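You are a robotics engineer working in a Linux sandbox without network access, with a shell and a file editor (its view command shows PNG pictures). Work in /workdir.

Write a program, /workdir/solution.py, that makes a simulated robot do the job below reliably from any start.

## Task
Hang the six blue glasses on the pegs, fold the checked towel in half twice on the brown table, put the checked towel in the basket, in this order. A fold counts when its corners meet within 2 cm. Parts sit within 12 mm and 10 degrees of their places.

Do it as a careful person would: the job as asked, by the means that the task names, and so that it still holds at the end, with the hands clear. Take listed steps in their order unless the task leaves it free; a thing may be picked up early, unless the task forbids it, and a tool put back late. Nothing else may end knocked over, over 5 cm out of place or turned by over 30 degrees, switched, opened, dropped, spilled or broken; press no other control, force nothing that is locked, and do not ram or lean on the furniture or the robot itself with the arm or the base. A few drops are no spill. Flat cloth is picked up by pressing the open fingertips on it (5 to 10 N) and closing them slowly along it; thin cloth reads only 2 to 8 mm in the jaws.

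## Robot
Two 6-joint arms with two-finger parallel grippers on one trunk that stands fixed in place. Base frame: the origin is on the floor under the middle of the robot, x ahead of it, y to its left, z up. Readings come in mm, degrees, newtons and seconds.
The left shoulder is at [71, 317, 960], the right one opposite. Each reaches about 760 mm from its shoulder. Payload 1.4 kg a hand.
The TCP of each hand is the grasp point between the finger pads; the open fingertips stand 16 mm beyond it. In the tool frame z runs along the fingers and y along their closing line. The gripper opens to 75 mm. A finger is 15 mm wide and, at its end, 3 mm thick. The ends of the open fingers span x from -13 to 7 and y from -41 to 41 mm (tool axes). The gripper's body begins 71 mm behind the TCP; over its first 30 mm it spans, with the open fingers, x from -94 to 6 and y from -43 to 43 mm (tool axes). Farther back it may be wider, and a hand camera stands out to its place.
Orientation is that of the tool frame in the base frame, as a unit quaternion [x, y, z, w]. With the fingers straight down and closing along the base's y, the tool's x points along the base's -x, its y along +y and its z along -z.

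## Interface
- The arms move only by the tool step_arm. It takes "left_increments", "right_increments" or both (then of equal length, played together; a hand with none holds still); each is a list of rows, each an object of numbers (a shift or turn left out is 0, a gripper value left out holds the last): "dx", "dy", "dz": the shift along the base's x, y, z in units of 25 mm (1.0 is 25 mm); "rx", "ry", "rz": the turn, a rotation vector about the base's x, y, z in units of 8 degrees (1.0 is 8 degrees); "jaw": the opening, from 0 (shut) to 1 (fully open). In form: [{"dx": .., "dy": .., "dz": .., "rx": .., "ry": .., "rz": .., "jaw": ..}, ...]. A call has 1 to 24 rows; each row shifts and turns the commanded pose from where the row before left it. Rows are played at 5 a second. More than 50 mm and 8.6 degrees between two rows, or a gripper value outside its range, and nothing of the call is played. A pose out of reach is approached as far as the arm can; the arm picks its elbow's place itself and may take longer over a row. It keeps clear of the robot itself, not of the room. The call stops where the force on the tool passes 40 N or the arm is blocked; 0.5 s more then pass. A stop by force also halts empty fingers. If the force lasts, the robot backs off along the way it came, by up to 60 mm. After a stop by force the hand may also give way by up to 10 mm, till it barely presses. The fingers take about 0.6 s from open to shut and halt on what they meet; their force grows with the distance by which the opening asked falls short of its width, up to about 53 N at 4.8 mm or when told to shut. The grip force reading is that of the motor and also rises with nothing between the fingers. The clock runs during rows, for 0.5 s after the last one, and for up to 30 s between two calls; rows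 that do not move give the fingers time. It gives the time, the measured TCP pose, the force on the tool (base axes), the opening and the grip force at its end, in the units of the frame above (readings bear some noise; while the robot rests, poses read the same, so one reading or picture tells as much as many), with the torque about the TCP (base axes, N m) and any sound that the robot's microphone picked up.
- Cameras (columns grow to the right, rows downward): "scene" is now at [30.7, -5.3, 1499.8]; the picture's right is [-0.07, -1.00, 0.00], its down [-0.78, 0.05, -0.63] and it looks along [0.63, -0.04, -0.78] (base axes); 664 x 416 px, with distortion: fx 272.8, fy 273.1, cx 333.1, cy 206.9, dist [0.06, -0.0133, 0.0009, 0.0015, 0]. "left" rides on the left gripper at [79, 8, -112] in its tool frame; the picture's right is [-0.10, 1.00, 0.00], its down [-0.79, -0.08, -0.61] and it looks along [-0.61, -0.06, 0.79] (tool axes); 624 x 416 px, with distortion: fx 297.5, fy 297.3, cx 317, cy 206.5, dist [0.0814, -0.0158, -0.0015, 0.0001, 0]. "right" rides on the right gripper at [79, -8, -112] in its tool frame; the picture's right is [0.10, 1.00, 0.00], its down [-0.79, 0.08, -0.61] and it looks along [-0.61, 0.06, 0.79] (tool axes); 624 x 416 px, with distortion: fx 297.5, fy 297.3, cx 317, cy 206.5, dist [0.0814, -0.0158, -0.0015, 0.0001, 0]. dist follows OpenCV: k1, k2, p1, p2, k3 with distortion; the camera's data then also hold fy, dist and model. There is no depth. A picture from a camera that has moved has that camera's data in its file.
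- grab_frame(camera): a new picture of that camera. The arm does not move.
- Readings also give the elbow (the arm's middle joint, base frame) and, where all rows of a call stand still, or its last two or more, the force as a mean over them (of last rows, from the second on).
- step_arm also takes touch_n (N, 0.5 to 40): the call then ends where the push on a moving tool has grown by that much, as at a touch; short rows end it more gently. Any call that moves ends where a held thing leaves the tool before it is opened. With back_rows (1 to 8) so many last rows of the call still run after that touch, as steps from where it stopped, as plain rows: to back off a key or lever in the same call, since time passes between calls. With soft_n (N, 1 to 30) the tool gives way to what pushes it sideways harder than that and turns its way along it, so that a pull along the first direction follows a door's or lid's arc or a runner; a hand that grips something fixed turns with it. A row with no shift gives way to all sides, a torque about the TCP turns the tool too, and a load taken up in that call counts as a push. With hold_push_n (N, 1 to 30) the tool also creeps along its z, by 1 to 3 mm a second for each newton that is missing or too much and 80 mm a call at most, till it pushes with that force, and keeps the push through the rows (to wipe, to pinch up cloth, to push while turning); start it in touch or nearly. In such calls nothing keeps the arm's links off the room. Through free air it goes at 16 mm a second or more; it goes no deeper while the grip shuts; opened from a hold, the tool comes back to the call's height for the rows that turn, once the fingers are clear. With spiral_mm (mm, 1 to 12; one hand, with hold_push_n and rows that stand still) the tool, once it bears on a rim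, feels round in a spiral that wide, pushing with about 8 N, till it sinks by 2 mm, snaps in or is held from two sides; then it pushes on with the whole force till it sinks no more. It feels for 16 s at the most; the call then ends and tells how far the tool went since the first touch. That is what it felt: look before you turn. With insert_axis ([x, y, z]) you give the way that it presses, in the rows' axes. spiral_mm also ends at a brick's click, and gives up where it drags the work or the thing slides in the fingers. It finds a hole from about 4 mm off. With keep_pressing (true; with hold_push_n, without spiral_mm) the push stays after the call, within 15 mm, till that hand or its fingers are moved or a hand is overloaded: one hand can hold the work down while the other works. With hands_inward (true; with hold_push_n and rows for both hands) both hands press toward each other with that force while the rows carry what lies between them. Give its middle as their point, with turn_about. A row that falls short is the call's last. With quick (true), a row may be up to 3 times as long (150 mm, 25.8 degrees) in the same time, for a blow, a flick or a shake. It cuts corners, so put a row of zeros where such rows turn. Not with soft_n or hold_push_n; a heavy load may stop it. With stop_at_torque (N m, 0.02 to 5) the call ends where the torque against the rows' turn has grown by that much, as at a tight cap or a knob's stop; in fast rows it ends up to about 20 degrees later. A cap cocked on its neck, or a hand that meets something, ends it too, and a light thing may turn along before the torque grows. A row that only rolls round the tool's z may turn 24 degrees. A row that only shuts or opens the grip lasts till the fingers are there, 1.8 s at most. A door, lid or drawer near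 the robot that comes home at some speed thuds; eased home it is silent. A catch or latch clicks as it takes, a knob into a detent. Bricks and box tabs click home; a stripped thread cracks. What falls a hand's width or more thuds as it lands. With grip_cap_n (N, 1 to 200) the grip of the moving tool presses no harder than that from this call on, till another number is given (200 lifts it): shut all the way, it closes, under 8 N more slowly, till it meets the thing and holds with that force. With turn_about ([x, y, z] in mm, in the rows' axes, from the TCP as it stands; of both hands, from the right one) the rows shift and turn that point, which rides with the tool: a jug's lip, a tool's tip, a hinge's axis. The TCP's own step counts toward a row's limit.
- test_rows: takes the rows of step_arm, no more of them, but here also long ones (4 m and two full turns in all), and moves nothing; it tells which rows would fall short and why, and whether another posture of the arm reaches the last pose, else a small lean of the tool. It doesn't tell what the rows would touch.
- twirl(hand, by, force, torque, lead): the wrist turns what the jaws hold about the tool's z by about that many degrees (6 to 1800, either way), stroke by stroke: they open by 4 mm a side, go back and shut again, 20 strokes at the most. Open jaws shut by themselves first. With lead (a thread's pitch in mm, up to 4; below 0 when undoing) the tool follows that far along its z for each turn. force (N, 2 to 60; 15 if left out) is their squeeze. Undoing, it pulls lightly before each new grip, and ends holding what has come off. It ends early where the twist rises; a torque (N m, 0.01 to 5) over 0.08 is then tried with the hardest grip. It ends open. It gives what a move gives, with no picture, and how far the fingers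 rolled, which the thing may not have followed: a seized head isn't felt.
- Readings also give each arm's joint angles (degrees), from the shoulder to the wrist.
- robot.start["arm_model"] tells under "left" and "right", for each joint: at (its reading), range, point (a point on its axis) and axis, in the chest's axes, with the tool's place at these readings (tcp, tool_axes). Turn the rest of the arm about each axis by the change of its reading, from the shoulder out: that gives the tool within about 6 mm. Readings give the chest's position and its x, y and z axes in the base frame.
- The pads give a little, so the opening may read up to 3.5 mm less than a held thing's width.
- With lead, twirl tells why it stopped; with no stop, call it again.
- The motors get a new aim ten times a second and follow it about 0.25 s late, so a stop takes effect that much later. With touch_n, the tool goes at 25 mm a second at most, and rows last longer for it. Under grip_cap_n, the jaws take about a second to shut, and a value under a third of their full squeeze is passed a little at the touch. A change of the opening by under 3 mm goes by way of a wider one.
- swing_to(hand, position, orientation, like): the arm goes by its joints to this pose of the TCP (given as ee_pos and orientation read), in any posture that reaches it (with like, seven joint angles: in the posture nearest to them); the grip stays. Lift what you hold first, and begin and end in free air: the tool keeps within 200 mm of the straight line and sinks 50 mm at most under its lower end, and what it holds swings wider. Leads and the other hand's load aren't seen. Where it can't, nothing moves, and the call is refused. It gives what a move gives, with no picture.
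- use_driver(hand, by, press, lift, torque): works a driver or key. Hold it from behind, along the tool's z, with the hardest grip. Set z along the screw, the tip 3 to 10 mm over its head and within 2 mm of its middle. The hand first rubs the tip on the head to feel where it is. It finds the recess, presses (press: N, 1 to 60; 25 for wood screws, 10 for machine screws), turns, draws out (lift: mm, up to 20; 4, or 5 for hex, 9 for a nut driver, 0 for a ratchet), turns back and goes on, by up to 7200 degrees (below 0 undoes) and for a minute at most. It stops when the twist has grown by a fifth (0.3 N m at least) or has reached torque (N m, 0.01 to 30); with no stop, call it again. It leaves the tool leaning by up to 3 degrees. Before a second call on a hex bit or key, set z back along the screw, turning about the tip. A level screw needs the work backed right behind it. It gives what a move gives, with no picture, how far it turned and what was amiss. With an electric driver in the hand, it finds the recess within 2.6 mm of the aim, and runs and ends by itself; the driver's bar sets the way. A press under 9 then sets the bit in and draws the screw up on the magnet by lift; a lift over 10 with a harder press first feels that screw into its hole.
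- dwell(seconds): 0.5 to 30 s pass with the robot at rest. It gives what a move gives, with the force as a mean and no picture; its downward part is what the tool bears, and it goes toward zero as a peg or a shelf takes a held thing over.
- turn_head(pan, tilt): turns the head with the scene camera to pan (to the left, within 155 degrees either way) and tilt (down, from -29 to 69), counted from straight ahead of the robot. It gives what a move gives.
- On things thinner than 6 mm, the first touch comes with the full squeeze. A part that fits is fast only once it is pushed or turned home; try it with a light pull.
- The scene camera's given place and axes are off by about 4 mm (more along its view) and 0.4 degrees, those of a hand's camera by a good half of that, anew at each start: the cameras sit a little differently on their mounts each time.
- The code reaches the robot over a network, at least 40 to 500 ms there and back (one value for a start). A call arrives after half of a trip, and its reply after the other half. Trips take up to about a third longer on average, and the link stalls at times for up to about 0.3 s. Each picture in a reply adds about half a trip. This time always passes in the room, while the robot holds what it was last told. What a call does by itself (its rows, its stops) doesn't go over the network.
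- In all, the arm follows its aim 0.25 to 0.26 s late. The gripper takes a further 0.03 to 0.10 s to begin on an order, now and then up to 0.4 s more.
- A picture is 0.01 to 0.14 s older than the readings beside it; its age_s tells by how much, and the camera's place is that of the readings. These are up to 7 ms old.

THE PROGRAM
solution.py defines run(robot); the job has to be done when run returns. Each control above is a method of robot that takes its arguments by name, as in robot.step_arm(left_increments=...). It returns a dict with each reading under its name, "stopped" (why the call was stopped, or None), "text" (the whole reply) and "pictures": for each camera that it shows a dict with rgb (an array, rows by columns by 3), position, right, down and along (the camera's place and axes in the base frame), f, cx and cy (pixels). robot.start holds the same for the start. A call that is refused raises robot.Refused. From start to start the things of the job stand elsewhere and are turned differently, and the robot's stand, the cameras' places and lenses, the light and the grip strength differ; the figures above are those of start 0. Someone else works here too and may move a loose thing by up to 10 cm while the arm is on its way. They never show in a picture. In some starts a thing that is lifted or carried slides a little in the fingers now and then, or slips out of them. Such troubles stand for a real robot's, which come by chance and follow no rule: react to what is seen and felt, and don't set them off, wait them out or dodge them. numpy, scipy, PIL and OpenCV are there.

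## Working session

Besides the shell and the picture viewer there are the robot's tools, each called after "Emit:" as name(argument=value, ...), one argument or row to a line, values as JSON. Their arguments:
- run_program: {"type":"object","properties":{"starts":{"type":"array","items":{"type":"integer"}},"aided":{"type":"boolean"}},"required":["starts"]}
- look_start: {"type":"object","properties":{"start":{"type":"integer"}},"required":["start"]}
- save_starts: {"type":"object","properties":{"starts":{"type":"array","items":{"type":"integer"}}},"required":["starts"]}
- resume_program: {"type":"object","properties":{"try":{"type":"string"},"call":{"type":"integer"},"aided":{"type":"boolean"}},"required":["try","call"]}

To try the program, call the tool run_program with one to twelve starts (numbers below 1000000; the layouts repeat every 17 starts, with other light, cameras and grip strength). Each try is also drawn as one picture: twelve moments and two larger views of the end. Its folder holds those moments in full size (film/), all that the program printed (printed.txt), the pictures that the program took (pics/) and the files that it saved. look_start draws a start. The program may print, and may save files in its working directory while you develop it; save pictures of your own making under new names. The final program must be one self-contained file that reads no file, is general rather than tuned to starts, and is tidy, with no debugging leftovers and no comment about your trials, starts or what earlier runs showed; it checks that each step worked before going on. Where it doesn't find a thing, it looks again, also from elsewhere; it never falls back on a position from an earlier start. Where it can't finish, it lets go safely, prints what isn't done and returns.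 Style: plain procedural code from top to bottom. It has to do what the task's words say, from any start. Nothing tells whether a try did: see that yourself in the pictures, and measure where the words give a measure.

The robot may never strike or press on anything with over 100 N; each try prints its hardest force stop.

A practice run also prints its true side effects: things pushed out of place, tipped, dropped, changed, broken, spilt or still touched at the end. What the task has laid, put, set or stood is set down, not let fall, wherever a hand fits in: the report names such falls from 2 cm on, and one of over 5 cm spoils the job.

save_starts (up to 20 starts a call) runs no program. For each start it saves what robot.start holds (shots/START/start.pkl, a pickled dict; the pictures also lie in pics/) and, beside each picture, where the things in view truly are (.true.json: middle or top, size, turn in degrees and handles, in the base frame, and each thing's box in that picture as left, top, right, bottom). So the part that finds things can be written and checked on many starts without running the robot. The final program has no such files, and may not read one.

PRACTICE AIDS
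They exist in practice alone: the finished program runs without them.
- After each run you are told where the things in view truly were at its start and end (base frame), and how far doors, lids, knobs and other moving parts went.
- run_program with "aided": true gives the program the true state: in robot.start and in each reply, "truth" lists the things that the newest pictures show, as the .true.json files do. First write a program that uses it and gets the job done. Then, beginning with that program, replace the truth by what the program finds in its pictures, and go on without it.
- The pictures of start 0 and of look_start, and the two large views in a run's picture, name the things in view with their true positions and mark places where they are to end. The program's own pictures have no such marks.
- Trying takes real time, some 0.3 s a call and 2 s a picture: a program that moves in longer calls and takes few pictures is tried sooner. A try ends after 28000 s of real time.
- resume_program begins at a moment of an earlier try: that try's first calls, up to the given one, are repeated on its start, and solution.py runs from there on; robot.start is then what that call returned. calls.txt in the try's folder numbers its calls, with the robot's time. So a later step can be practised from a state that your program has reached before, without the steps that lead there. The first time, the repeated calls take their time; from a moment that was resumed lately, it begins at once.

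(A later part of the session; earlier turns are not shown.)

```bash
cd /workdir/dev; sed -n 1,290p parts/p5*
```

```text
# ---------------------------------------------------------------- taking hold of the towel

PRESS, RUB = 7.0, 4.5                           # newtons on the fingertips while they pinch, and while they slide cloth
THICK = (0, 7, 15)                              # of the towel, folded so many times
OPENING = 44.0                                  # of the fingers before a pinch
FINGER_MIDDLE = np.array([-6.0, 0.0, 0.0])      # middle of the fingers' ends, from the fingertips


def scene_map(view):
    return towel_map(view, on_site(150, -70), 450, 1.5, THICK[bot.folds])


def see_towel():
    """The towel in a new picture of the scene camera, with the hands out of the way."""
    park()
    view = look("scene")
    choose_site(view)
    score(f"state{bot.folds}")  #DBG
    return scene_map(view)


def in_box(points, place, size, slack=0.0):
    """Whether all points lie within the box that stands at (x, y, turn)."""
    inside = (points - place[:2]) @ np.c_[toward(place[2]), toward(place[2] + 90)]
    return bool((np.abs(inside) < np.add(size[:2], slack)).all())


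def finger_room(pose, opening):
    """The gap between a hand and the hung glasses, the rims of basket and tray, and the table."""
    posts = [(*foot[:2], 28, PLATE + 95) for foot in pegs(bot.stands[-1])]
    posts += [(x, y, 3, z) for place, size in ((bot.basket, BASKET), (bot.tray, TRAY))
              for x, y, z in rim(place, size, TABLE + size[2])]
    if not in_box(pose[0][:2], bot.basket, BASKET):
        posts += [(x, y, 60, z + 12) for x, y, z in rim(bot.basket, np.subtract(BASKET, 68), TABLE + BASKET[2])[::3]]
    return hand_gap(pose, opening, posts)


def finger_pose(point, z, R):
    return at(point, z) - R @ FINGER_MIDDLE * (1, 1, 0), R


def carried(hand, point, height, R):
    return leaned(hand, *finger_pose(point, TABLE + height, R))


def backed(pose):
    return pose[0] - 90 * pose[1][:, 2], pose[1]


def can_pinch(hand, point, R, opening):
    pose = finger_pose(point, TABLE, R)
    return (not in_box(point, bot.tray, TRAY) and reaches(hand, pose) and reaches(hand, backed(pose))
            and finger_room(pose, opening) > 0)


def pinch_ways(hand, point, closing, opening=OPENING, askew=90):
    """Ways to pinch at point, as (cost, axes); the jaws should close along the given line."""
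    ways = []
    for angle in range(0, 360, 15):
        azimuth = heading(closing) - 90 + angle
        yaw = wrap(azimuth - bearing(hand, point))
        if abs(yaw) > 112 or abs(wrap(angle, 180)) > askew:
            continue
        for tilts in ((0, 5, 10, 15, -8, -15), (22, 30), (38, 45, 50)):
            tilt = next((tilt for tilt in tilts if can_pinch(hand, point, tool(azimuth, tilt), opening)), None)
            if tilt is not None:
                cost = (wrap(angle, 180) / 50) ** 2 + (tilt / 45) ** 2 + (yaw / 130) ** 2
                ways.append((cost, tool(azimuth, tilt)))
    return sorted(ways, key=lambda way: way[0])


def clear_poses(points, ways):
    """Poses of the hands at their points that keep the arms clear of each other, cheapest first."""
    for chosen in sorted(itertools.product(*ways.values()), key=lambda chosen: sum(way[0] for way in chosen))[:150]:
        poses = {hand: finger_pose(points[hand], TABLE, R) for hand, (_, R) in zip(ways, chosen)}
        if clearance(poses) > 24 and clearance({hand: backed(pose) for hand, pose in poses.items()}) > 20:
            yield poses


def poses_at(points, closings, opening, askew):
    """The best poses of the hands at their points, with the jaws closing about along the given lines."""
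    for limit in (0, 15, askew):
        ways = {hand: pinch_ways(hand, point, closings[hand], opening, limit) for hand, point in points.items()}
        for poses in clear_poses(points, ways):
            return poses
    dbg("NOROOM", points, {hand: len(way) for hand, way in ways.items()}, bot.tray, bot.basket)  #DBG
    raise Miss("there is no room for the hands")


def move_through(*stages, **options):
    travel({hand: [stage[hand] for stage in stages] for hand in stages[0]}, **options)


def lifted(poses, by):
    return {hand: raised(pose, by) for hand, pose in poses.items()}


def aims(hands):
    return {hand: bot.arm[hand].aim for hand in hands}


def azimuth_of(hand, pose):
    """How far a hand is turned about the vertical, counted the way round that its wrist can go."""
    ahead = bearing(hand, pose[0])
    return ahead + wrap(heading(pose[1][:, 1]) - 90 - ahead)


def come_over(poses, opening, rest=0):
    routes = {}
    for hand, pose in poses.items():
        (p, R), now = backed(pose), bot.arm[hand].aim
        turned = turn([0, 0, (azimuth_of(hand, now) - azimuth_of(hand, (p, R))) / 3]) @ R
        routes[hand] = [leaned(hand, at(p, 890) if now[0][2] > 935 else (now[0] + 2 * p) / 3, turned), (p, R)]
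    travel(routes, step=44, jaws={hand: opening for hand in poses}, rest=rest)


def slide(shifts, press, opening=None, rows=8):
    """Shift the hands along the table; the fingers may open or close meanwhile."""
    shares = np.r_[np.arange(1, rows + 1) / rows, 1]
    paths = {hand: [(p + at(shifts[hand], 0) * share, R @ turn([0, 0, 0.1 * (row % 2)])) for row, share in enumerate(shares)]
             for hand, (p, R) in aims(shifts).items()}
    jaws = {hand: np.clip(width(hand) + (opening - width(hand)) * shares, 0, FULL_JAW)
            for hand in shifts if opening is not None}
    follow(paths, push={hand: -UP * press for hand in shifts}, jaws=jaws)


def drag(shifts, press):
    """Slide the fingertips by these shifts. Friction holds the soft arms back, so their aim leads for the while."""
    lags = {hand: lag(hand)[:2] for hand in shifts}
    goals = {hand: where(hand)[0][:2] + shift for hand, shift in shifts.items()}
    for lead in (8, 0, 0):
        to_go = {hand: goal - where(hand)[0][:2] for hand, goal in goals.items()}
        to_go = {hand: way + unit(way) * lead for hand, way in to_go.items() if way @ unit(shifts[hand]) > 2.5}
        if to_go:
            slide(to_go, press, rows=2 + int(max(map(np.linalg.norm, to_go.values())) / 6))
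    dbg("DRAG", shifts, "left", {hand: goal - where(hand)[0][:2] for hand, goal in goals.items()}, "lead", {hand: lags[hand] - lag(hand)[:2] for hand in goals})  #DBG
    slide({hand: 0.8 * (lag(hand)[:2] - lags[hand]) for hand in shifts}, press, rows=2)


def bear_down(poses, press):
    move_through(lifted(poses, 45), lifted(poses, 16), step=20, rest=2)
    settle(poses, within=3.5, tries=1)
    if any(lag(hand)[2] > 9 for hand in poses):
        raise Miss("the fingers met something above the table")
    move_through(poses, step=6)
    follow({hand: [pose] * 3 for hand, pose in poses.items()}, push={hand: -UP * press for hand in poses})


def rub(points, *strokes):
    """Put the shut fingertips down on the cloth, and slide them by one stroke after the other."""
    poses = poses_at(points, strokes[0], 0, 90)
    come_over(poses, 0)
    bear_down(poses, RUB)
    for shifts in strokes:
        drag(shifts, RUB)
    move_through(lifted(aims(poses), 36), step=18)


def pinch(poses, shifts=None, press=PRESS):
    """Press the open fingertips on the cloth, close them slowly and lift it a little."""
    bear_down(poses, press)
    slide(shifts or {hand: np.zeros(2) for hand in poses}, press, opening=0)
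    follow({hand: [raised(pose, by) for by in (0, 0, 3, 8, 16, 24, 24)] for hand, pose in aims(poses).items()})
    dbg("PINCH", {hand: width(hand) for hand in poses})  #DBG
    check_hold(poses)


def holds(hand):
    return 0.5 < width(hand) < 25


def check_hold(hands):
    if not all(map(holds, hands)):
        raise Miss("the towel is not in the fingers")


def withdraw(hands):
    """Take the open fingers up off the cloth."""
    move_through(lifted(aims(hands), 36), {hand: leaned(hand, *raised(pose, 90)) for hand, pose in aims(hands).items()},
                 step=18)


def let_go(hands, opening=OPENING):
    set_jaws({hand: opening for hand in hands}, rows=4)
    withdraw(hands)


def abreast(out, height, span, axes):
    """Poses of the hands side by side, span apart, over the site; no nearer than the arms can fold.

    A narrow span keeps toward the robot's middle, where both hands can reach."""
    room = np.clip((LONG - 60 - span) * 0.8, 0, 55)
    left = np.clip(-bot.site.hem[1], -room, room)
    for more in (0, 20, 40, 60, 80):
        poses = {hand: carried(hand, on_site(out + more, left + SIDES[hand] * span / 2), height, R) for hand, R in axes.items()}
        if out + more > 40 or (clearance(poses) > 14 and all(reaches(hand, pose) for hand, pose in poses.items())):
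            break
    return poses


def make_room():
    """Where the towel would not fit between tray and basket, ease the empty tray aside by a finger's width or two."""
    view = look("scene")
    bot.edge = find_edge(view)
    choose_site(view)
    by, aside = min(50 - sum(bot.site.gaps), 28), toward(wrap(bot.tray[2], 180) + 90)
    start = bot.tray[:2] - aside * (TRAY[1] + 28)
    ways = pinch_ways("left", start, toward(bot.tray[2]), 70, 0)
    if by > 12 and ways:
        pose = finger_pose(start, TABLE + 3, ways[0][1])
        dbg("PUSH TRAY", by, heading(pose[1][:, 1]) - 90)  #DBG
        come_over({"left": pose}, 70)
        go("left", raised(pose, 20), step=20, rest=1)
        go("left", pose, step=6, rest=1)
        drag({"left": aside * (by + 18)}, 0)
        go("left", pose, raised(pose, 40), step=15)


# ---------------------------------------------------------------- spreading the towel

RUN_UP = 75.0                   # how far a towel is dragged while it is laid out, which rolls out tucked hems
HANG, HANG_OUT = 385.0, 50.0    # how high and how far out on the site the towel hangs freely
HEM_DEPTH = 17.0                # how far inside a hem the fingers pinch


def place_near(towel, point, across, aside):
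    """Where to pinch near a point of the outline; the fingers close across the edge, or along a narrow tip."""
    place = SimpleNamespace(depth=7, on_hem=True, edge=point, inward=across, pointed=True)
    for tip in tips(towel):
        if dist(tip.at, point) < 14 and abs(tip.angle - 90) < 20 and tip.blunt < 10:
            inward, hem = sorted(tip.edges, key=lambda edge: -edge @ across)
            if inward @ across > 0.8 and hem @ aside < 0:
                place.at, place.inward = tip.at + (31 + bot.set_back) * inward + HEM_DEPTH * hem, inward
                return place
    near = towel.mask & (np.linalg.norm(towel.grid - point, axis=2) < 55)
    inward = unit(towel.grid[near].mean(0) - point)
    angle = 360 * near.sum() * towel.cell ** 2 / (np.pi * 55 ** 2)
    place.at, place.pointed = point + inward * np.interp(angle, (90, 150), (35, 27)) + across * bot.set_back, angle < 105
    place.inward = across if angle > 70 and inward @ across > 0.5 else inward
    return place


def edge_pairs(towel):
    """The ends of the towel's straightest edges. The edge that trailed when it was laid is a hem, and comes first."""
    frame, line = frame_of(towel), outline(towel)[0]
    lengthwise = abs(frame.along @ bot.site.out) > 0.85 and frame.long > 315 and frame.filled > 0.83
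    angles = np.arange(-180, 180, 3)
    depths = toward(bot.site.yaw + angles).T @ line.T
    merits = np.exp((depths.min(1)[:, None] - depths) / 25).sum(1)
    merits *= np.maximum(1 - ((np.abs(angles) - 90 * lengthwise) / 100) ** 2, 0.1)
    best = np.flatnonzero(merits == ndi.maximum_filter1d(merits, 17, mode="wrap"))
    for angle in angles[best[np.argsort(-merits[best])]]:
        across, along = toward(bot.site.yaw + angle), toward(bot.site.yaw + angle + 90)
        a, b = (line[(line @ (side * along - across)).argmax()] for side in (1, -1))
        if dist(a, b) > 185:
            yield [place_near(towel, a, across, along), place_near(towel, b, across, -along)]


def outer_places(towel):
    """The tips and the outermost places of the outline."""
    line = outline(towel)[0]
    found = [(tip.at, tip.inward, tip.angle < 100) for tip in tips(towel)]
    for angle in heading(frame_of(towel).along) + np.array([0, 180, 45, 135, 225, 315, 90, 270]):
        point = line[(line @ toward(angle)).argmax()]
        if all(dist(point, other[0]) > 25 for other in found):
            found.append((point, -toward(angle), False))
    return [SimpleNamespace(at=point + inward * (38 if pointed else 18), inward=inward, on_hem=False, edge=point,
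                            pointed=pointed, depth=4 if pointed else -2) for point, inward, pointed in found]


def outer_pairs(towel):
    pairs = [pair for pair in itertools.combinations(outer_places(towel), 2) if dist(pair[0].at, pair[1].at) > 120]
    return sorted(pairs, key=lambda pair: -dist(pair[0].edge, pair[1].edge))[:5]


def pinch_shifts(places, poses):
    """How the hands shift while they pinch a hem, so that the part of it between them stays put."""
    shifts = {}
    for hand, place in places.items():
        closing, toward_other = unit(poses[hand][1][:2, 1]), unit(sum(p[:2] - poses[hand][0][:2] for p, _ in poses.values()))
        shifts[hand] = closing * (closing @ toward_other) * OPENING / 2 * place.on_hem
    return shifts


def feasible(poses):
    return clearance(poses) > 18 and all(reaches(hand, pose) and finger_room(pose, 0) > 6 for hand, pose in poses.items())
```

```bash
cd /workdir/dev; sed -n 290,530p parts/p5*
```

```text
def can_lay(span, axes):
    return all(feasible(abreast(*place, span, axes)) for place in ((-RUN_UP, SHORT), (150, 100), (SHORT - 30, 25)))


def plan_lift(places, poses):
    """Stages that take both hands from the table to hang side by side, and the axes they carry with; or None."""
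    shifts = pinch_shifts(places, poses)
    poses = {hand: (p + at(shifts.get(hand, (0, 0)), 0), R) for hand, (p, R) in poses.items()}
    if clearance(poses) < 20:
        return None
    a, b = (poses[hand][0] for hand in HANDS)
    span = max(dist(a, b) - 8, 0 if all(place.on_hem for place in places.values()) else 185)
    swing, start = wrap(bot.site.yaw + 90 - heading(a - b)), (a + b) / 2
    twists = {hand: np.clip(azimuth_of(hand, pose) + swing - bot.site.yaw, -90, 90) for hand, pose in poses.items()}
    for kept, lean in itertools.product((1, 0.5, 0), (0, 14, 28)):
        axes = {hand: turn(at(bot.site.out, 0) * -SIDES[hand] * lean) @ tool(bot.site.yaw + twists[hand] * kept, 0)
                for hand in HANDS}
        if not can_lay(span, axes):
            continue
        end = sum(p for p, _ in abreast(HANG_OUT, HANG, span, axes).values()) / 2
        for rises in ((0.12, 0.35, 0.6, 0.8, 1), (0.07, 0.1, 0.2, 0.5, 1)):
            stages = []
            for share, rise in zip((0, 0.25, 0.5, 0.75, 1), rises):
                middle = start + (end - start) * (share, share, rise)
                half = at(toward(heading(a - b) + swing * share), 0) * span / 2
                stages.append({hand: leaned(hand, middle + SIDES[hand] * half, blend(poses[hand], (end, axes[hand]), share)[1])
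                               for hand in HANDS})
            if all(map(feasible, stages)):
                dbg("lift: span", span, "swing", swing, "twists", np.round(list(twists.values())), "kept", kept, "lean", lean)  #DBG
                return SimpleNamespace(places=places, stages=stages, axes=axes, span=span)
    return None


def choose_pair(towel, skip):
    """The hands' poses at two places to lift the towel by, and the way up; None if no pair will do."""
    pairs = (list(edge_pairs(towel))[:4] if frame_of(towel).area > 0.3 else []) + outer_pairs(towel)
    for pair in pairs[skip:]:
        pair = sorted(pair, key=lambda place: -place.at[1])
        for places in [pair, pair[::-1]] if pair[0].at[1] - pair[1].at[1] < 90 else [pair]:
            places = dict(zip(HANDS, places))
            ways = {hand: pinch_ways(hand, place.at, place.inward)[:18] for hand, place in places.items()}
            for poses in itertools.islice(clear_poses({hand: place.at for hand, place in places.items()}, ways), 4):
                plan = plan_lift(places, poses)
                if plan:
                    dbg("chosen", {hand: (place.at, place.pointed, place.on_hem) for hand, place in places.items()})  #DBG
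                    return poses, plan
    return None


def trailing_place(towel, hand):
    """Where to pinch the corner that trails behind a hand which has laid the towel out."""
    line = outline(towel)[0]
    if not len(line):
        raise Miss("the towel is not to be seen")
    point = line[(line @ (0.6 * SIDES[hand] * bot.site.left - bot.site.out)).argmax()]
    chord = unit(bot.arm[hand].aim[0][:2] - point)
    return place_near(towel, point, SIDES[hand] * np.array([chord[1], -chord[0]]), -chord)


def choose_next(hand, place):
    """While this hand holds on and the other takes the place: the poses of both and the way up, or None.

    The holding hand may turn, and go aside round that place, to make room."""
    (p, R), other, holds_on = bot.arm[hand].aim, OTHER[hand], []
    for aside, spin in itertools.product((0, 12, 24, 36), (0, 45, -45, 90, -90)):
        point = at(place.at, p[2] + aside) + turn([0, 0, SIDES[hand] * aside]) @ at(p[:2] - place.at, 0) * (1 - aside / 600)
        azimuth = azimuth_of(hand, (p, R)) + spin
        pose = leaned(hand, point, tool(azimuth, 0))
        if abs(azimuth - bearing(hand, point)) < 115 and reaches(hand, pose) and finger_room(pose, 0) > 8:
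            holds_on.append((aside / 40 + abs(spin) / 250, pose, inverse(hand, pose)[0]))
    takes = []
    for cost, axes in pinch_ways(other, place.at, place.inward)[:20]:
        pose = finger_pose(place.at, TABLE, axes)
        takes.append((cost, pose, [inverse(other, stage)[0] for stage in (pose, raised(pose, 45), backed(pose))]))
    clear = ({hand: held, other: taken} for (_, held, q), (_, taken, stages) in
             sorted(itertools.product(holds_on, takes), key=lambda two: two[0][0] + two[1][0])
             if all(arms_gap({hand: q, other: stage}) > 23 for stage in stages))
    for poses in itertools.islice(clear, 8):
        plan = plan_lift({other: place}, poses)
        if plan:
            dbg("held moves", poses[hand][0] - p)  #DBG
            return poses, plan
    return None


def change_hands(hands, trailing):
    """Keep hold with the first of these hands that allows it, and get ready to take the corner that trails behind it."""
    for hand in hands:
        chosen = choose_next(hand, trailing[hand])
        if chosen:
            let_go([OTHER[hand]])
            go(hand, chosen[0][hand], step=20, rest=2)
            chosen = choose_next(hand, trailing_place(scene_map(look("scene")), hand))
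            if not chosen:
                raise Miss("the next corner is out of reach")
            go(hand, chosen[0][hand], step=20)
            return chosen
    return None


def pinch_middle(towel, place, closing):
    """Where to put the fingers, near the chosen place, so that both bear on the cloth."""
    cloth = towel.mask | (towel.unknown & ((towel.grid - place.at) @ place.inward > 5))
    depth = (ndi.distance_transform_edt(cloth) - ndi.distance_transform_edt(~cloth)) * towel.cell
    middles = plan_grid(place.at, 40, 2.0).reshape(-1, 2)
    offsets = middles - place.at
    cost = np.linalg.norm(offsets, axis=1) + 0.6 * offsets @ place.inward
    for side, edge in itertools.product((-1, 1), (-5, 5)):
        fingers = middles + side * closing * (OPENING / 2 + 2) + edge * np.array([closing[1], -closing[0]])
        cost += 2 * np.maximum(place.depth - on_map(towel, depth, fingers), 0) + 2 * np.maximum(bot.edge + 14 - fingers[:, 0], 0)
    dbg("middle", place.at, middles[cost.argmin()] - place.at, "cost", cost.min())  #DBG
    if cost.min() > 90:
        raise Miss("the towel is not where it was")
    return middles[cost.argmin()]


def take_hold(places, poses):
    """Pinch the chosen places, after a look from close by."""
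    come_over({hand: poses[hand] for hand in places}, OPENING, rest=2)
    exact = {}
    for hand, place in places.items():
        p, R = poses[hand]
        towel = towel_map(look(hand), p[:2], 130, 1.0, THICK[bot.folds])
        exact[hand] = finger_pose(pinch_middle(towel, place, unit(R[:2, 1])), TABLE, R)
        dbg("TRY", hand, "askew", wrap(heading(R[:, 1]) - heading(place.inward), 180), "tilt", np.degrees(np.arccos(min(1, -R[2, 2]))))  #DBG
        if finger_room(exact[hand], OPENING) < -3:
            raise Miss("there is no room for the hand")
    pinch(exact, pinch_shifts(places, poses))
    bot.folds = bot.set_back = 0


def stretch(span, axes):
    """Part the hands till the towel between them is taut. Gives their span."""
    first, taut = span, False
    while span < 400 and not taut:
        span += 28
        move_through(abreast(HANG_OUT, HANG, span, axes), step=10, rest=2)
        check_hold(HANDS)
        gap = dist(*(pose[0] for pose in aims(HANDS).values())) - dist(where("left")[0], where("right")[0])
        dbg("stretch", span, gap)  #DBG
        taut = gap > 11
    spans = np.arange(min(span - gap - 6, LONG - 20), first, -15) if taut else []
    return next((span for span in spans if can_lay(span, axes)), first)


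def hanging_length(span, axes):
    """Let the end of the hanging towel down on the table, and see how much of it comes to lie there."""
    out, height = HANG_OUT + 175, 210
    move_through(abreast(out, height, span, axes), step=30, rest=2)
    line = outline(towel_map(look("scene"), on_site(150), 300, 2.0))[0]
    if not len(line):
        raise Miss("the towel is not to be seen")
    length = np.clip(height + out - ((line - bot.site.hem) @ bot.site.out).min(), 150, 400)
    dbg("LENGTH", length)  #DBG
    move_through(abreast(HANG_OUT, length + 40, span, axes), step=36)
    return length


def lay_out(length, span, axes):
    """Lay the hanging towel out away from the robot. What finds no room piles up at the far end."""
    far = min(length - 5, min(bot.edge + 410, 660) - bot.site.hem[0])
    move_through(abreast(-RUN_UP, length + 25, span, axes), step=30, rest=2)
    move_through(abreast(0.3 * length + 45, 0.7 * length, span, axes),
                 abreast(far - 25, max(60, 1.05 * length + 80 - 1.15 * far), span, axes),
                 abreast(far, 22, span, axes), step=22, rest=2)
    check_hold(HANDS)


def lay_out_by_one(hand):
    """Lay the towel out from side to side, toward the hand's own side."""
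    p, R = bot.arm[hand].aim
    go(hand, leaned(hand, at(p, max(p[2], 900)), R), *[
        leaned(hand, at(on_site(out, SIDES[hand] * left), TABLE + height), tool(bot.site.yaw, 0))
        for out, left, height in ((40, -40, 390), (70, -130, 350), (110, 20, 200), (120, 165, 24))], step=26, rest=1)
    let_go([hand])


def lift_by_one(towel):
    """Lift the towel by any place that a hand can get at, and lay it out."""
    for place in bot.dice.permutation(outer_places(towel)):
        for hand in HANDS if place.at[1] > 0 else HANDS[::-1]:
            for _, R in pinch_ways(hand, place.at, place.inward):
                take_hold({hand: place}, {hand: finger_pose(place.at, TABLE, R)})
                return lay_out_by_one(hand)
    raise Trouble("the towel is out of reach")


def spread(towel, skip):
    """Lift the towel and lay it out. Till it hangs by a long hem, one hand holds on and the other takes the next corner."""
    chosen = choose_pair(towel, skip)
    if not chosen:
        return lift_by_one(towel)
    pointed = {}
    for lifts in range(5):
        poses, plan = chosen
        take_hold(plan.places, poses)
        pointed.update({hand: place.pointed for hand, place in plan.places.items()})
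        move_through(*plan.stages, step=28, rest=2)
        span = stretch(plan.span, plan.axes)
        dbg_holds("HANGS", span)  #DBG
        by_corners = all(pointed.values()) and span > LONG - 50
        lay_out(SHORT - 22 if by_corners else hanging_length(span, plan.axes), span, plan.axes)
        towel = scene_map(look("scene"))
        trailing = {hand: trailing_place(towel, hand) for hand in HANDS}
        hem = dist(*(place.edge for place in trailing.values()))
        dbg("WALK", lifts, "span", span, "hem", hem, "held", pointed, {hand: (place.edge, place.pointed) for hand, place in trailing.items()})  #DBG
        if lifts == 4 or (span > LONG - 90 and -35 < hem - LONG < 20):
            break
        merits = {hand: 2 * pointed[hand] + trailing[hand].pointed + (hand in plan.places) / 2
                  - dist(trailing[hand].at, bot.arm[OTHER[hand]].points[0, :2]) / 1000 for hand in HANDS}
        dbg("NEXT", merits)  #DBG
        chosen = change_hands(sorted(HANDS, key=merits.get, reverse=True), trailing)
        if not chosen:
            break
    sweep = dbg_pick("final sweep", 0, 50)  #DBG
    set_jaws({hand: 30 for hand in HANDS}, rows=4)
    swept = {hand: leaned(hand, p + at(bot.site.out, 0) * sweep - UP * 10, R) for hand, (p, R) in aims(HANDS).items()}
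    if sweep and all(reaches(hand, pose) and finger_room(pose, 30) > 0 for hand, pose in swept.items()):
        move_through(lifted(aims(HANDS), -10), swept, step=8)
    withdraw(HANDS)


def recover():
    """After a miss: lay down what a hand still holds, and clear the table."""
    try:
        carrying = [hand for hand in HANDS if holds(hand) and where(hand)[0][2] > TABLE + 60]
        for hand in carrying[:1]:
            set_jaws({OTHER[hand]: OPENING})
            park([OTHER[hand]])
            bot.folds = bot.set_back = 0
            lay_out_by_one(hand)
    except Miss:
        pass
    try:
        set_jaws({hand: OPENING for hand in HANDS}, rows=5)
        withdraw([hand for hand in HANDS if where(hand)[0][2] < 860] or HANDS)
    except Miss:
        pass
    park()
```

```bash
cd /workdir/dev; cat parts/p6* parts/p7* parts/p9*; cat parts/z_dbg.py
```

```text
# ---------------------------------------------------------------- folding the towel

EAR = 6.5                       # a corner that lacks more than this is tucked in
TOP_PLY, LEAD = 126.0, 18.0     # how far from the near hem the first fold is taken, and what the lower ply then leads by
HALF_WIDTH = 136.0              # of an evenly folded towel
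SCOOP_OUTSIDE = 9.0             # how far outside an edge the gathering finger comes down


def framed_ends(length, breadth, slack, least_area):
    """The ends of the towel, which has to lie square before the robot with about this size."""
    towel = see_towel()
    frame = frame_of(towel)
    dbg("frame", frame.long, frame.short, "area", frame.area, "filled", frame.filled, heading(frame.across))  #DBG
    if abs(frame.long - length) > slack or frame.short > breadth + slack or frame.area < least_area or frame.across[0] < 0.85:
        raise Miss("the towel does not lie as it should")
    return ends_of(towel)


def viewing_pose(hand, end):
    """The pose from which a hand's camera sees a corner from close by."""
    p = at(on_end(end, 12, 8), TABLE + 200)
    for _ in range(3):
        pose = leaned(hand, p, tool(heading(end.out), 0))
        camera, along = pose[0] + pose[1] @ CAMERA, pose[1][:, 2]
        p = p + at(on_end(end, -66, 8), TABLE) - camera - along * (TABLE - camera[2]) / along[2]
    return pose


def look_at_ends(ends):
    """The ends of the towel as the hands' own cameras see them."""
    move_through({hand: viewing_pose(hand, end) for hand, end in ends.items()},
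                 step=44, rest=2, jaws={hand: FULL_JAW for hand in ends})
    ends = {hand: end_near(towel_map(look(hand), end.corner, 220, 1.0, THICK[bot.folds]), end) for hand, end in ends.items()}
    dbg("ENDS", {hand: round(end.ear, 1) for hand, end in ends.items()}, dbg_corners(ends))  #DBG
    return ends


def flatten_corners(ends):
    """Rub out near corners of the open towel that are tucked under. Gives its ends."""
    for tries in range(3):
        ends = look_at_ends(ends)
        length, tucked = dist(*(end.corner for end in ends.values())), [hand for hand in HANDS if ends[hand].ear > EAR]
        dbg("FLAT", tries, length, tucked)  #DBG
        if not -12 < length - LONG < 20 or any(end.ear > 30 for end in ends.values()):
            break
        if not tucked:
            return ends
        if tries < 2:
            ears = {hand: ends[hand].ear for hand in tucked}
            ways = {hand: unit(ends[hand].out + ends[hand].inward) for hand in tucked}
            depths = {hand: max(1.5 * ear, ear + 7) for hand, ear in ears.items()}
            rub({hand: ends[hand].corner + ways[hand] * depths[hand] for hand in tucked},
                {hand: ways[hand] * (2 * ear + 8) for hand, ear in ears.items()},
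                {hand: -ways[hand] * (2 * ear + 2 + depths[hand]) for hand, ear in ears.items()})
    raise Miss("the towel does not lie flat")


def fold_lengthwise(ends):
    """Lift the open towel near the middles of its ends, and lay it down doubled with the near half on top."""
    dbg_top()  #DBG
    bot.margins = {hand: end.margins for hand, end in ends.items()}
    points = {hand: on_end(end, TOP_PLY, HEM_DEPTH) for hand, end in ends.items()}
    poses = poses_at(points, {hand: end.out for hand, end in ends.items()}, OPENING, 30)
    come_over(poses, OPENING)
    pinch(poses)
    span, drop = max(dist(*points.values()), LONG - 2 * HEM_DEPTH) - 4, SHORT - TOP_PLY - OPENING / 2
    axes = {hand: turn([0, 0, bot.site.yaw - heading(end.out)]) @ poses[hand][1] for hand, end in ends.items()}

    def carry(*places, **options):
        move_through(*[abreast(out, height, span, axes) for out, height in places], **options)
        check_hold(HANDS)

    move_through(lifted(aims(HANDS), 50), abreast(SHORT / 2, drop + 40, span, axes), step=20, rest=1)
    carry((170, drop + 10), (130, 0.5 * drop), (10, 0.5 * drop), (-10, drop + 25), (-30, drop + 10), step=20, rest=2)
    carry((70, 0.58 * drop), (150, 32), (170, 12), step=14, rest=2)
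    let_go(HANDS, 30)
    bot.folds, bot.set_back = 1, LEAD


def top_corner(hand, end, expected):
    """Where on an end of the doubled towel the top ply's corner lies, as its stripes tell."""
    return expected + wrap(end.margins - bot.margins[hand] - expected, CHECK)


def ply_corners(hand, end):
    """The corner of the top ply, and that of the lower one, which stands out under it."""
    breadth = edge_level(end.line, HALF_WIDTH + LEAD / 2, 40, 110)
    top = top_corner(hand, end, np.array([max(2 * (breadth - HALF_WIDTH), 13), 4]))
    dbg("ply", hand, "breadth", breadth, "top", top)  #DBG
    if not 7 < top[0] < 48:
        raise Miss("the plies lie too far from where they should")
    low = np.array([0, edge_level(end.line[:, ::-1], 0, max(top[0] - 9, 3), max(top[0] - 4, 7))])
    dbg("low", low, "ear", np.linalg.norm(end.line - low, axis=1).min())  #DBG
    if np.linalg.norm(end.line - low, axis=1).min() > EAR:
        raise Miss("a corner of the lower ply is tucked in")
    return on_end(end, *top), on_end(end, *low)


def true_up(rough):
    """Slide the top ply of the doubled towel till its corners lie on the lower ones. Gives the ends."""
    ends = look_at_ends(rough)
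    tops, lows = ({hand: dbg_plies(hand, end)[ply] for hand, end in ends.items()} for ply in (0, 1))
    dbg("lengths", dist(*tops.values()), dist(*lows.values()))  #DBG
    if dist(*lows.values()) < LONG - 10:
        raise Miss("the lower ply has a pleat")
    for tries in range(3):
        rub({hand: tops[hand] + 20 * end.out + 22 * end.inward for hand, end in ends.items()},
            {hand: lows[hand] - tops[hand] for hand in HANDS})
        bot.set_back, ends = 0, look_at_ends(rough)
        for hand, end in ends.items():
            tops[hand] = on_end(end, *top_corner(hand, end, (lows[hand] - end.corner) @ np.c_[end.out, end.inward]))
        dbg_offsets(tops, lows, ends)  #DBG
        if max(dist(tops[hand], lows[hand]) for hand in HANDS) < 6 + 2 * tries:
            return ends
    raise Miss("the corners of the first fold do not meet")


def scoop(hand, end, inset, opening, roll):
    """Take all plies of an end: one finger pins them, the other gathers them up from outside.

    Gives the tool's axes, and how much of the end stands up between the fingers."""
    point = on_end(end, inset, opening / 2 - SCOOP_OUTSIDE)
    R = poses_at({hand: point}, {hand: end.inward}, opening, 30)[hand][1]
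    dbg("scoop", hand, "az", heading(R[:, 1]) - 90, "tilt", np.degrees(np.arccos(min(1, -R[2, 2]))), dbg_corners({hand: end}))  #DBG
    inward = unit(R[:2, 1]) * np.sign(R[:2, 1] @ end.inward)
    pose = finger_pose(point, TABLE, turn(np.cross(at(inward, 0), UP) * roll) @ R)
    come_over({hand: pose}, opening)
    pinch({hand: pose}, {hand: inward * (opening / 2 + 6)}, 9.0)
    dbg_sub("scooped", end); look(hand)  #DBG
    return R, opening - SCOOP_OUTSIDE


def lay_end_down(hand, point, outward, height, R):
    """Let go of an end that stands up between the fingers, and sweep it down flat."""
    opening, sweep = dbg_pick("lay", (22, 40), (60, 0), (60, 40))  #DBG
    go(hand, carried(hand, point, height + 14, R), step=12, rest=2)
    settle([hand], within=3, tries=1)
    go(hand, carried(hand, point, height, R), step=6, rest=1)
    check_hold([hand])
    frame = SimpleNamespace(corner=point, inward=-outward, out=np.array([outward[1], -outward[0]]) * np.sign(outward[1])); dbg_sub("down", frame); look(hand)  #DBG
    set_jaws({hand: 14}, rows=3)
    slide({hand: outward * opening / 2}, 0, opening, rows=5)
    dbg_sub("opened", frame); look(hand)  #DBG
    while sweep > 0 and finger_room(carried(hand, point + outward * (opening / 2 + sweep), height, R), opening) < 2:
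        sweep -= 8
    if sweep > 0:
        slide({hand: outward * sweep}, 0)
    dbg_sub("swept", frame)  #DBG
    withdraw([hand])
    dbg_sub("left", frame)  #DBG


def fold_across(ends):
    """Take the left end of the doubled towel, draw the towel clear of the basket, and lay that end on the right one."""
    inset, height = dbg_pick("inset", 35, 62), dbg_pick("release", 12, 20)  #DBG
    park(["right"])
    source, target = ends["left"], ends["right"]
    R, flap = scoop("left", source, inset, OPENING, dbg_pick("strip roll", 2, 4))
    start = on_end(source, inset, flap)
    gap = np.linalg.norm(rim(bot.basket, BASKET, 0)[:, :2] - on_end(target, inset, 0), axis=1).min()
    pull = np.clip(max(95 - gap, -130 - target.corner[1]), 15, 130)
    while pull > 15 and finger_room(carried("left", start - source.inward * pull, 50, R), 0) < 12:
        pull -= 10
    start = start - source.inward * pull
    dbg("pull", pull, "gap", gap)  #DBG
    go("left", carried("left", start, 45, R), step=10, rest=1)
    check_hold(["left"])
    target.corner = target.corner + target.inward * (pull + 5)
    target = look_at_ends({"right": target})["right"]
    park(["right"])
    R = turn([0, 0, heading(target.out) - heading(source.out)]) @ R
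    goal = on_end(target, inset, flap + 10)
    dbg_sub("pulled", target)  #DBG
    go("left", *[carried("left", start + (goal - start) * share, height, R)
                 for share, height in ((0.22, 75), (0.5, 125), (0.8, 85))], step=15)
    lay_end_down("left", goal, -target.inward, height, R)
    dbg_sub("FOLD2", target)  #DBG
    bot.folds = 2


# ---------------------------------------------------------------- putting the towel in the basket

FLOOR = 4.0                     # of the basket, above the table


def check_pad():
    """Look at the twice folded towel, also from close by. Gives its ends."""
    ends = framed_ends(LONG / 2 + 8, HALF_WIDTH + 12, 45, 0.2)
    end = ends["right"] = look_at_ends({"right": ends["right"]})["right"]
    dbg("PAD margins", wrap(end.margins - bot.margins["left"], CHECK), "ear", end.ear)  #DBG
    dbg_side_look(end)  #DBG
    if dbg_spread() > 32: raise Miss("true spread")  #DBG
    return ends


def put_in_basket(ends):
    """Take the folded towel by one end, draw it over the basket's rim and lay it down inside."""
    how = dbg_pick("basket", "open", "spine")  #DBG
    inset = 45 if how == "open" else HALF_WIDTH / 2
    end = ends["right"] if how == "open" else look_at_ends({"right": ends["left"]})["right"]
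    R, flap = scoop("right", end, inset, 52.0, dbg_pick("pad roll", 5, 7))
    start, tail = on_end(end, inset, flap), LONG / 2 - flap
    if how == "open":
        go("right", carried("right", start - end.inward * 25, 60, R), step=14, rest=1)
    else:
        go("right", carried("right", start + end.inward * 20, 85, R), carried("right", start + end.inward * 60, tail + 45, R), step=18, rest=1)
    dbg_sub("lifted", end)  #DBG
    check_hold(["right"])
    bot.basket = find_basket(look("scene"))
    way, out = toward(bot.basket[2] - 90), toward(bot.basket[2])
    R = turn([0, 0, heading(out) - heading(end.out)]) @ R
    wall = bot.basket[:2] - way * 126 + out * (inset - HALF_WIDTH / 2)
    route = ((-35, 85), (40, 85), (110, 55)) if how == "open" else ((-20, tail + 30), (50, 110), (110, 60))
    go("right", *[carried("right", wall + way * along, height, R) for along, height in route], step=16)
    dbg_sub("over", end); look("right")  #DBG
    lay_end_down("right", wall + way * (tail + 22), way, FLOOR + 18, R)


def check_basket():
    frame = frame_of(see_towel())
    dbg("BASKET frame", frame.long, frame.short, "area", frame.area, "filled", frame.filled, in_box(frame.corners, bot.basket, BASKET, 5))  #DBG
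    dbg_basket_look(frame)  #DBG
    if not in_box(frame.corners, bot.basket, BASKET, 5):
        raise Miss("the towel is not in the basket")


# ---------------------------------------------------------------- the job

ATTEMPTS = 14                   # at spreading, folding and stowing the towel


def fold_and_stow():
    """Spread the towel, fold it twice and lay it in the basket; where a check fails, begin with spreading again."""
    bot.folds, bot.set_back, bot.dice = 0, 0, np.random.default_rng(0)
    bot.dice = np.random.default_rng(int(abs(bot.arm["left"].errors.sum()) * 1e6))  #DBG
    make_room()
    failed_lifts = 0
    for _ in range(ATTEMPTS):
        if dbg_late(): raise Trouble("late")  #DBG
        try:
            failed_lifts += 1
            spread(see_towel(), skip=(failed_lifts - 1) // 2)
            failed_lifts = 0
            fold_lengthwise(flatten_corners(framed_ends(LONG + 5, SHORT + 15, 30, 0.8)))
            if dbg_late(1): raise Trouble("late")  #DBG
            fold_across(true_up(framed_ends(LONG + 5, HALF_WIDTH + 15, 40, 0.4)))
            put_in_basket(check_pad())
            check_basket()
            dbg("DONE", bot.now["clock"]); continue  #DBG
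            return
        except Miss as miss:
            dbg("MISS", miss)  #DBG
            recover()
        except Exception: dbg_crash(); recover()  #DBG
    raise Trouble("the towel does not lie neatly folded in the basket")


def run(robot):
    connect(robot)
    left_to_do = ["hanging the glasses", "folding the towel and putting it in the basket"]
    try:
        survey()
        hang_glasses()
        left_to_do.pop(0)
        park()
        dbg_mark("glasses")  #DBG
        fold_and_stow()
        park()
    except (Trouble, Miss, robot.Refused) as trouble:
        dbg("TROUBLE", repr(trouble))  #DBG
        print(f"Not done: {'; '.join(left_to_do)} ({trouble}).")

# ---- development only
import time, pickle
np.set_printoptions(precision=1, suppress=True, linewidth=200)
DBG=SimpleNamespace(log=[],t0=time.time(),calls=0,file=None,truth={},echo=False,pics=0)
def dbg(*a):
    s=' '.join(str(np.round(x,2) if isinstance(x,float) else x) for x in a)
    if DBG.echo: print(s)
    if DBG.file: DBG.file.write(s+'\n'); DBG.file.flush()
def dbg_call(targets):
    r=bot.now
    extra=[l[:150] for l in r['text'].split('\n') if 'reach' in l or 'sound' in l or 'heard' in l or 'thud' in l or 'clear' in l]
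    s=f"   [{DBG.calls}] t={r['clock']} real={time.time()-DBG.t0:.0f} {r['stopped'] or ''} {' '.join(extra)}"
    for h in targets:
        p,R=where(h); a=bot.arm[h]
        s+=f" {h[0]}:{p} off{p-a.aim[0]} rot{turn_between(a.aim[1],R)} held{a.sent+DROOP-joints(h)} F{r[h+'_contact_force']} w{r[h+'_width']}/{r[h+'_finger_force']}"
    dbg(s)
def truth(name): return DBG.truth.get(name)
def dbg_save(name,img): cv2.imwrite(f'dbg_{DBG.calls:03d}_{name}.png',img)
class Proxy:
    def __init__(s,r):
        s.r=r; s.start=r.start; s.Refused=r.Refused; s.keep('start',{},r.start)
    def keep(s,name,kw,r):
        gl=[t for t in r.get('truth') or [] if t['name']=='blue glass']
        for t in r.get('truth') or []: DBG.truth[t['name']]=t
        if gl: DBG.truth['glasses']=gl
        rec={k:v for k,v in r.items() if k not in('pictures','text')}
        rec['pictures']={c:dict(p,rgb=cv2.imencode('.png',p['rgb'])[1]) for c,p in (r.get('pictures') or {}).items()}
        cal={h:(a.errors.copy(),a.side.copy(),a.sent.copy(),a.goal.copy()) for h,a in bot.arm.items()} if hasattr(bot,'arm') else None
        DBG.log.append(dict(call=DBG.calls,name=name,kw=kw,r=rec,cal=cal,head=getattr(bot,'head_error',None)))
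    def __getattr__(s,name):
        def f(**kw):
            r=getattr(s.r,name)(**kw); DBG.calls+=1; s.keep(name,kw,r)
            if name=='grab_frame':
                t=[t for t in r.get('truth') or [] if t['name']=='checked towel']
                dbg(f"   [{DBG.calls}] look {kw['camera']}",*([np.array(t[0]['own_corners']).astype(int).tolist(),t[0]['lies_open'],t[0]['top_z']] if t else []))
            return r
        return f
def dbg_mark(name,**extra):
    keep={k:v for k,v in vars(bot).items() if k not in('robot','views','first_scene')}
    pickle.dump((DBG.calls,keep,DBG.truth,extra),open(f'mark_{name}.pkl','wb')); dbg('MARK',name,'call',DBG.calls)
def dbg_resume(robot,run,name):
    DBG.calls,keep,DBG.truth,extra=pickle.load(open(f'/workdir/runs/{run}/mark_{name}.pkl','rb'))
    vars(bot).update(keep); bot.robot=robot; return extra
def dbg_restore(robot,run,call):
    dbg_resume(robot,run,'glasses'); DBG.calls=call
    e=[e for e in pickle.load(open(f'/workdir/runs/{run}/log.pkl','rb')) if e['call']<=call]
    bot.now=[x['r'] for x in e if 'clock' in x['r']][-1]
    for h,a in bot.arm.items():
        a.errors,a.side,a.sent,a.goal=e[-1]['cal'][h]; a.aim=forward(h,a.goal)[:2]; a.push=np.zeros(3)
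_run=run
def run(robot):
    DBG.file=open('log.txt','w'); DBG.t0=time.time()
    try: _run(Proxy(robot))
    except Exception as e:
        import traceback; dbg('CRASH',traceback.format_exc()); print('CRASH',repr(e)[:100])
    finally:
        dbg('END real',time.time()-DBG.t0); pickle.dump(DBG.log,open('log.pkl','wb'))
DBG.force={}
def dbg_pick(name,*options):
    x=DBG.force.get(name,options[bot.dice.integers(len(options))]); dbg('VARIANT',name,x); return x
def true_corners():
    t=truth('checked towel'); return np.array(t['own_corners']) if t else None
def dbg_corners(ends):
    c=true_corners()
    if c is None: return ''
    out={}
    for h,e in ends.items():
        d=(c[:,:2]-e.corner)@np.c_[e.out,e.inward]; out[h]=[np.round(x).astype(int).tolist() for x in d if np.linalg.norm(x)<60]
    return out
def dbg_top():
    c=true_corners()
    if c is not None: bot.top_ply=list(np.argsort(c[:,0])[:2])
def true_plies():
    c=true_corners()
    if c is None or not hasattr(bot,'top_ply'): return None
    return [dict(zip(HANDS,sorted(x[:,:2],key=lambda p:-p[1]))) for x in (c[bot.top_ply],np.delete(c,bot.top_ply,0))]
def dbg_plies(hand,end):
    key=(DBG.calls,hand)
    if key not in DBG.memo:
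        t=true_plies(); A=np.c_[end.out,end.inward]
        if t: dbg('true ply',hand,'top',(t[0][hand]-end.corner)@A,'low',(t[1][hand]-end.corner)@A,'lengths',dist(*t[0].values()),dist(*t[1].values()))
        try: DBG.memo[key]=ply_corners(hand,end)
        except Miss as m:
            if not(DBG.cheat and t and dist(t[0][hand],t[1][hand])<35 and min(dist(*x.values()) for x in t)>366): raise
            dbg('CHEAT',m); DBG.memo[key]=t[0][hand],t[1][hand]
    return DBG.memo[key]
def dbg_offsets(tops,lows,ends):
    t=true_plies(); A={h:np.c_[e.out,e.inward] for h,e in ends.items()}
    dbg('OFFSETS',{h:(tops[h]-lows[h])@A[h] for h in HANDS},*(['true',{h:(t[0][h]-t[1][h])@A[h] for h in HANDS},'low moved',{h:(t[1][h]-lows[h])@A[h] for h in HANDS}] if t else []))
DBG.cheat=True; DBG.limit=2700; DBG.memo={}
def dbg_late(more=0): return time.time()-DBG.t0>DBG.limit+250*more
def dbg_follow(paths,goals,gaps):
    for h,path in paths.items():
        short=max(dist(forward(h,q)[0],p[0]) for q,p in zip(goals[h][1:],path))
        if short>5: dbg('SHORT',h,path[-1][0],short)
    if min(gaps)<10: dbg('NEAR',min(gaps),gaps[0],gaps[-1])
def dbg_spread():
    c=true_corners()
    return 0 if c is None else max(dist(a[:2],b[:2]) for a,b in itertools.combinations(c,2))
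def dbg_sub(label,end):
    c=true_corners()
    if c is None: return
    order=getattr(bot,'top_ply',[0,1]); order=list(order)+[i for i in range(4) if i not in order]
    dbg('SUB',label,np.c_[(c[order,:2]-end.corner)@np.c_[end.out,end.inward],c[order,2]-750].round().astype(int).tolist(),'spread',round(dbg_spread()),'top',truth('checked towel')['top_z'])
def dbg_holds(label,span):
    c=true_corners()
    if c is not None: dbg(label,'span',span,{h:(int(np.linalg.norm(c-where(h)[0],axis=1).argmin()),round(np.linalg.norm(c-where(h)[0],axis=1).min())) for h in HANDS})
def dbg_side_look(end):
    h='right'
    if dist(end.corner,bot.basket[:2])>170:
        go(h,leaned(h,at(on_end(end,35,8),TABLE+75),tool(heading(end.out),0)),step=30,rest=2); look(h)
def dbg_basket_look(frame):
    for side in (1,-1):
        end=SimpleNamespace(corner=frame.middle+side*frame.along*frame.long/2-frame.across*frame.short/2,out=frame.across,inward=-side*frame.along)
        c=true_corners()
        if c is not None and dist(c[:,:2].mean(0),end.corner)<70:
            move_through({'right':viewing_pose('right',end)},step=44,rest=2,jaws={'right':FULL_JAW}); look('right')
def score(label):
    c=true_corners()
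    if c is None: return dbg('SCORE',label,'t',bot.now['clock'])
    t=truth('checked towel'); pairs=list(itertools.combinations(c,2))
    dbg('SCORE',label,'t',bot.now['clock'],'xy',round(max(dist(a[:2],b[:2]) for a,b in pairs)),'xyz',round(max(dist(a,b) for a,b in pairs)),'rel',(c-[*c[:,:2].mean(0).round(),750]).astype(int).tolist(),'open',t['lies_open'],'top',t['top_z'])
def dbg_crash():
    import traceback; dbg('CRASH',traceback.format_exc())
```

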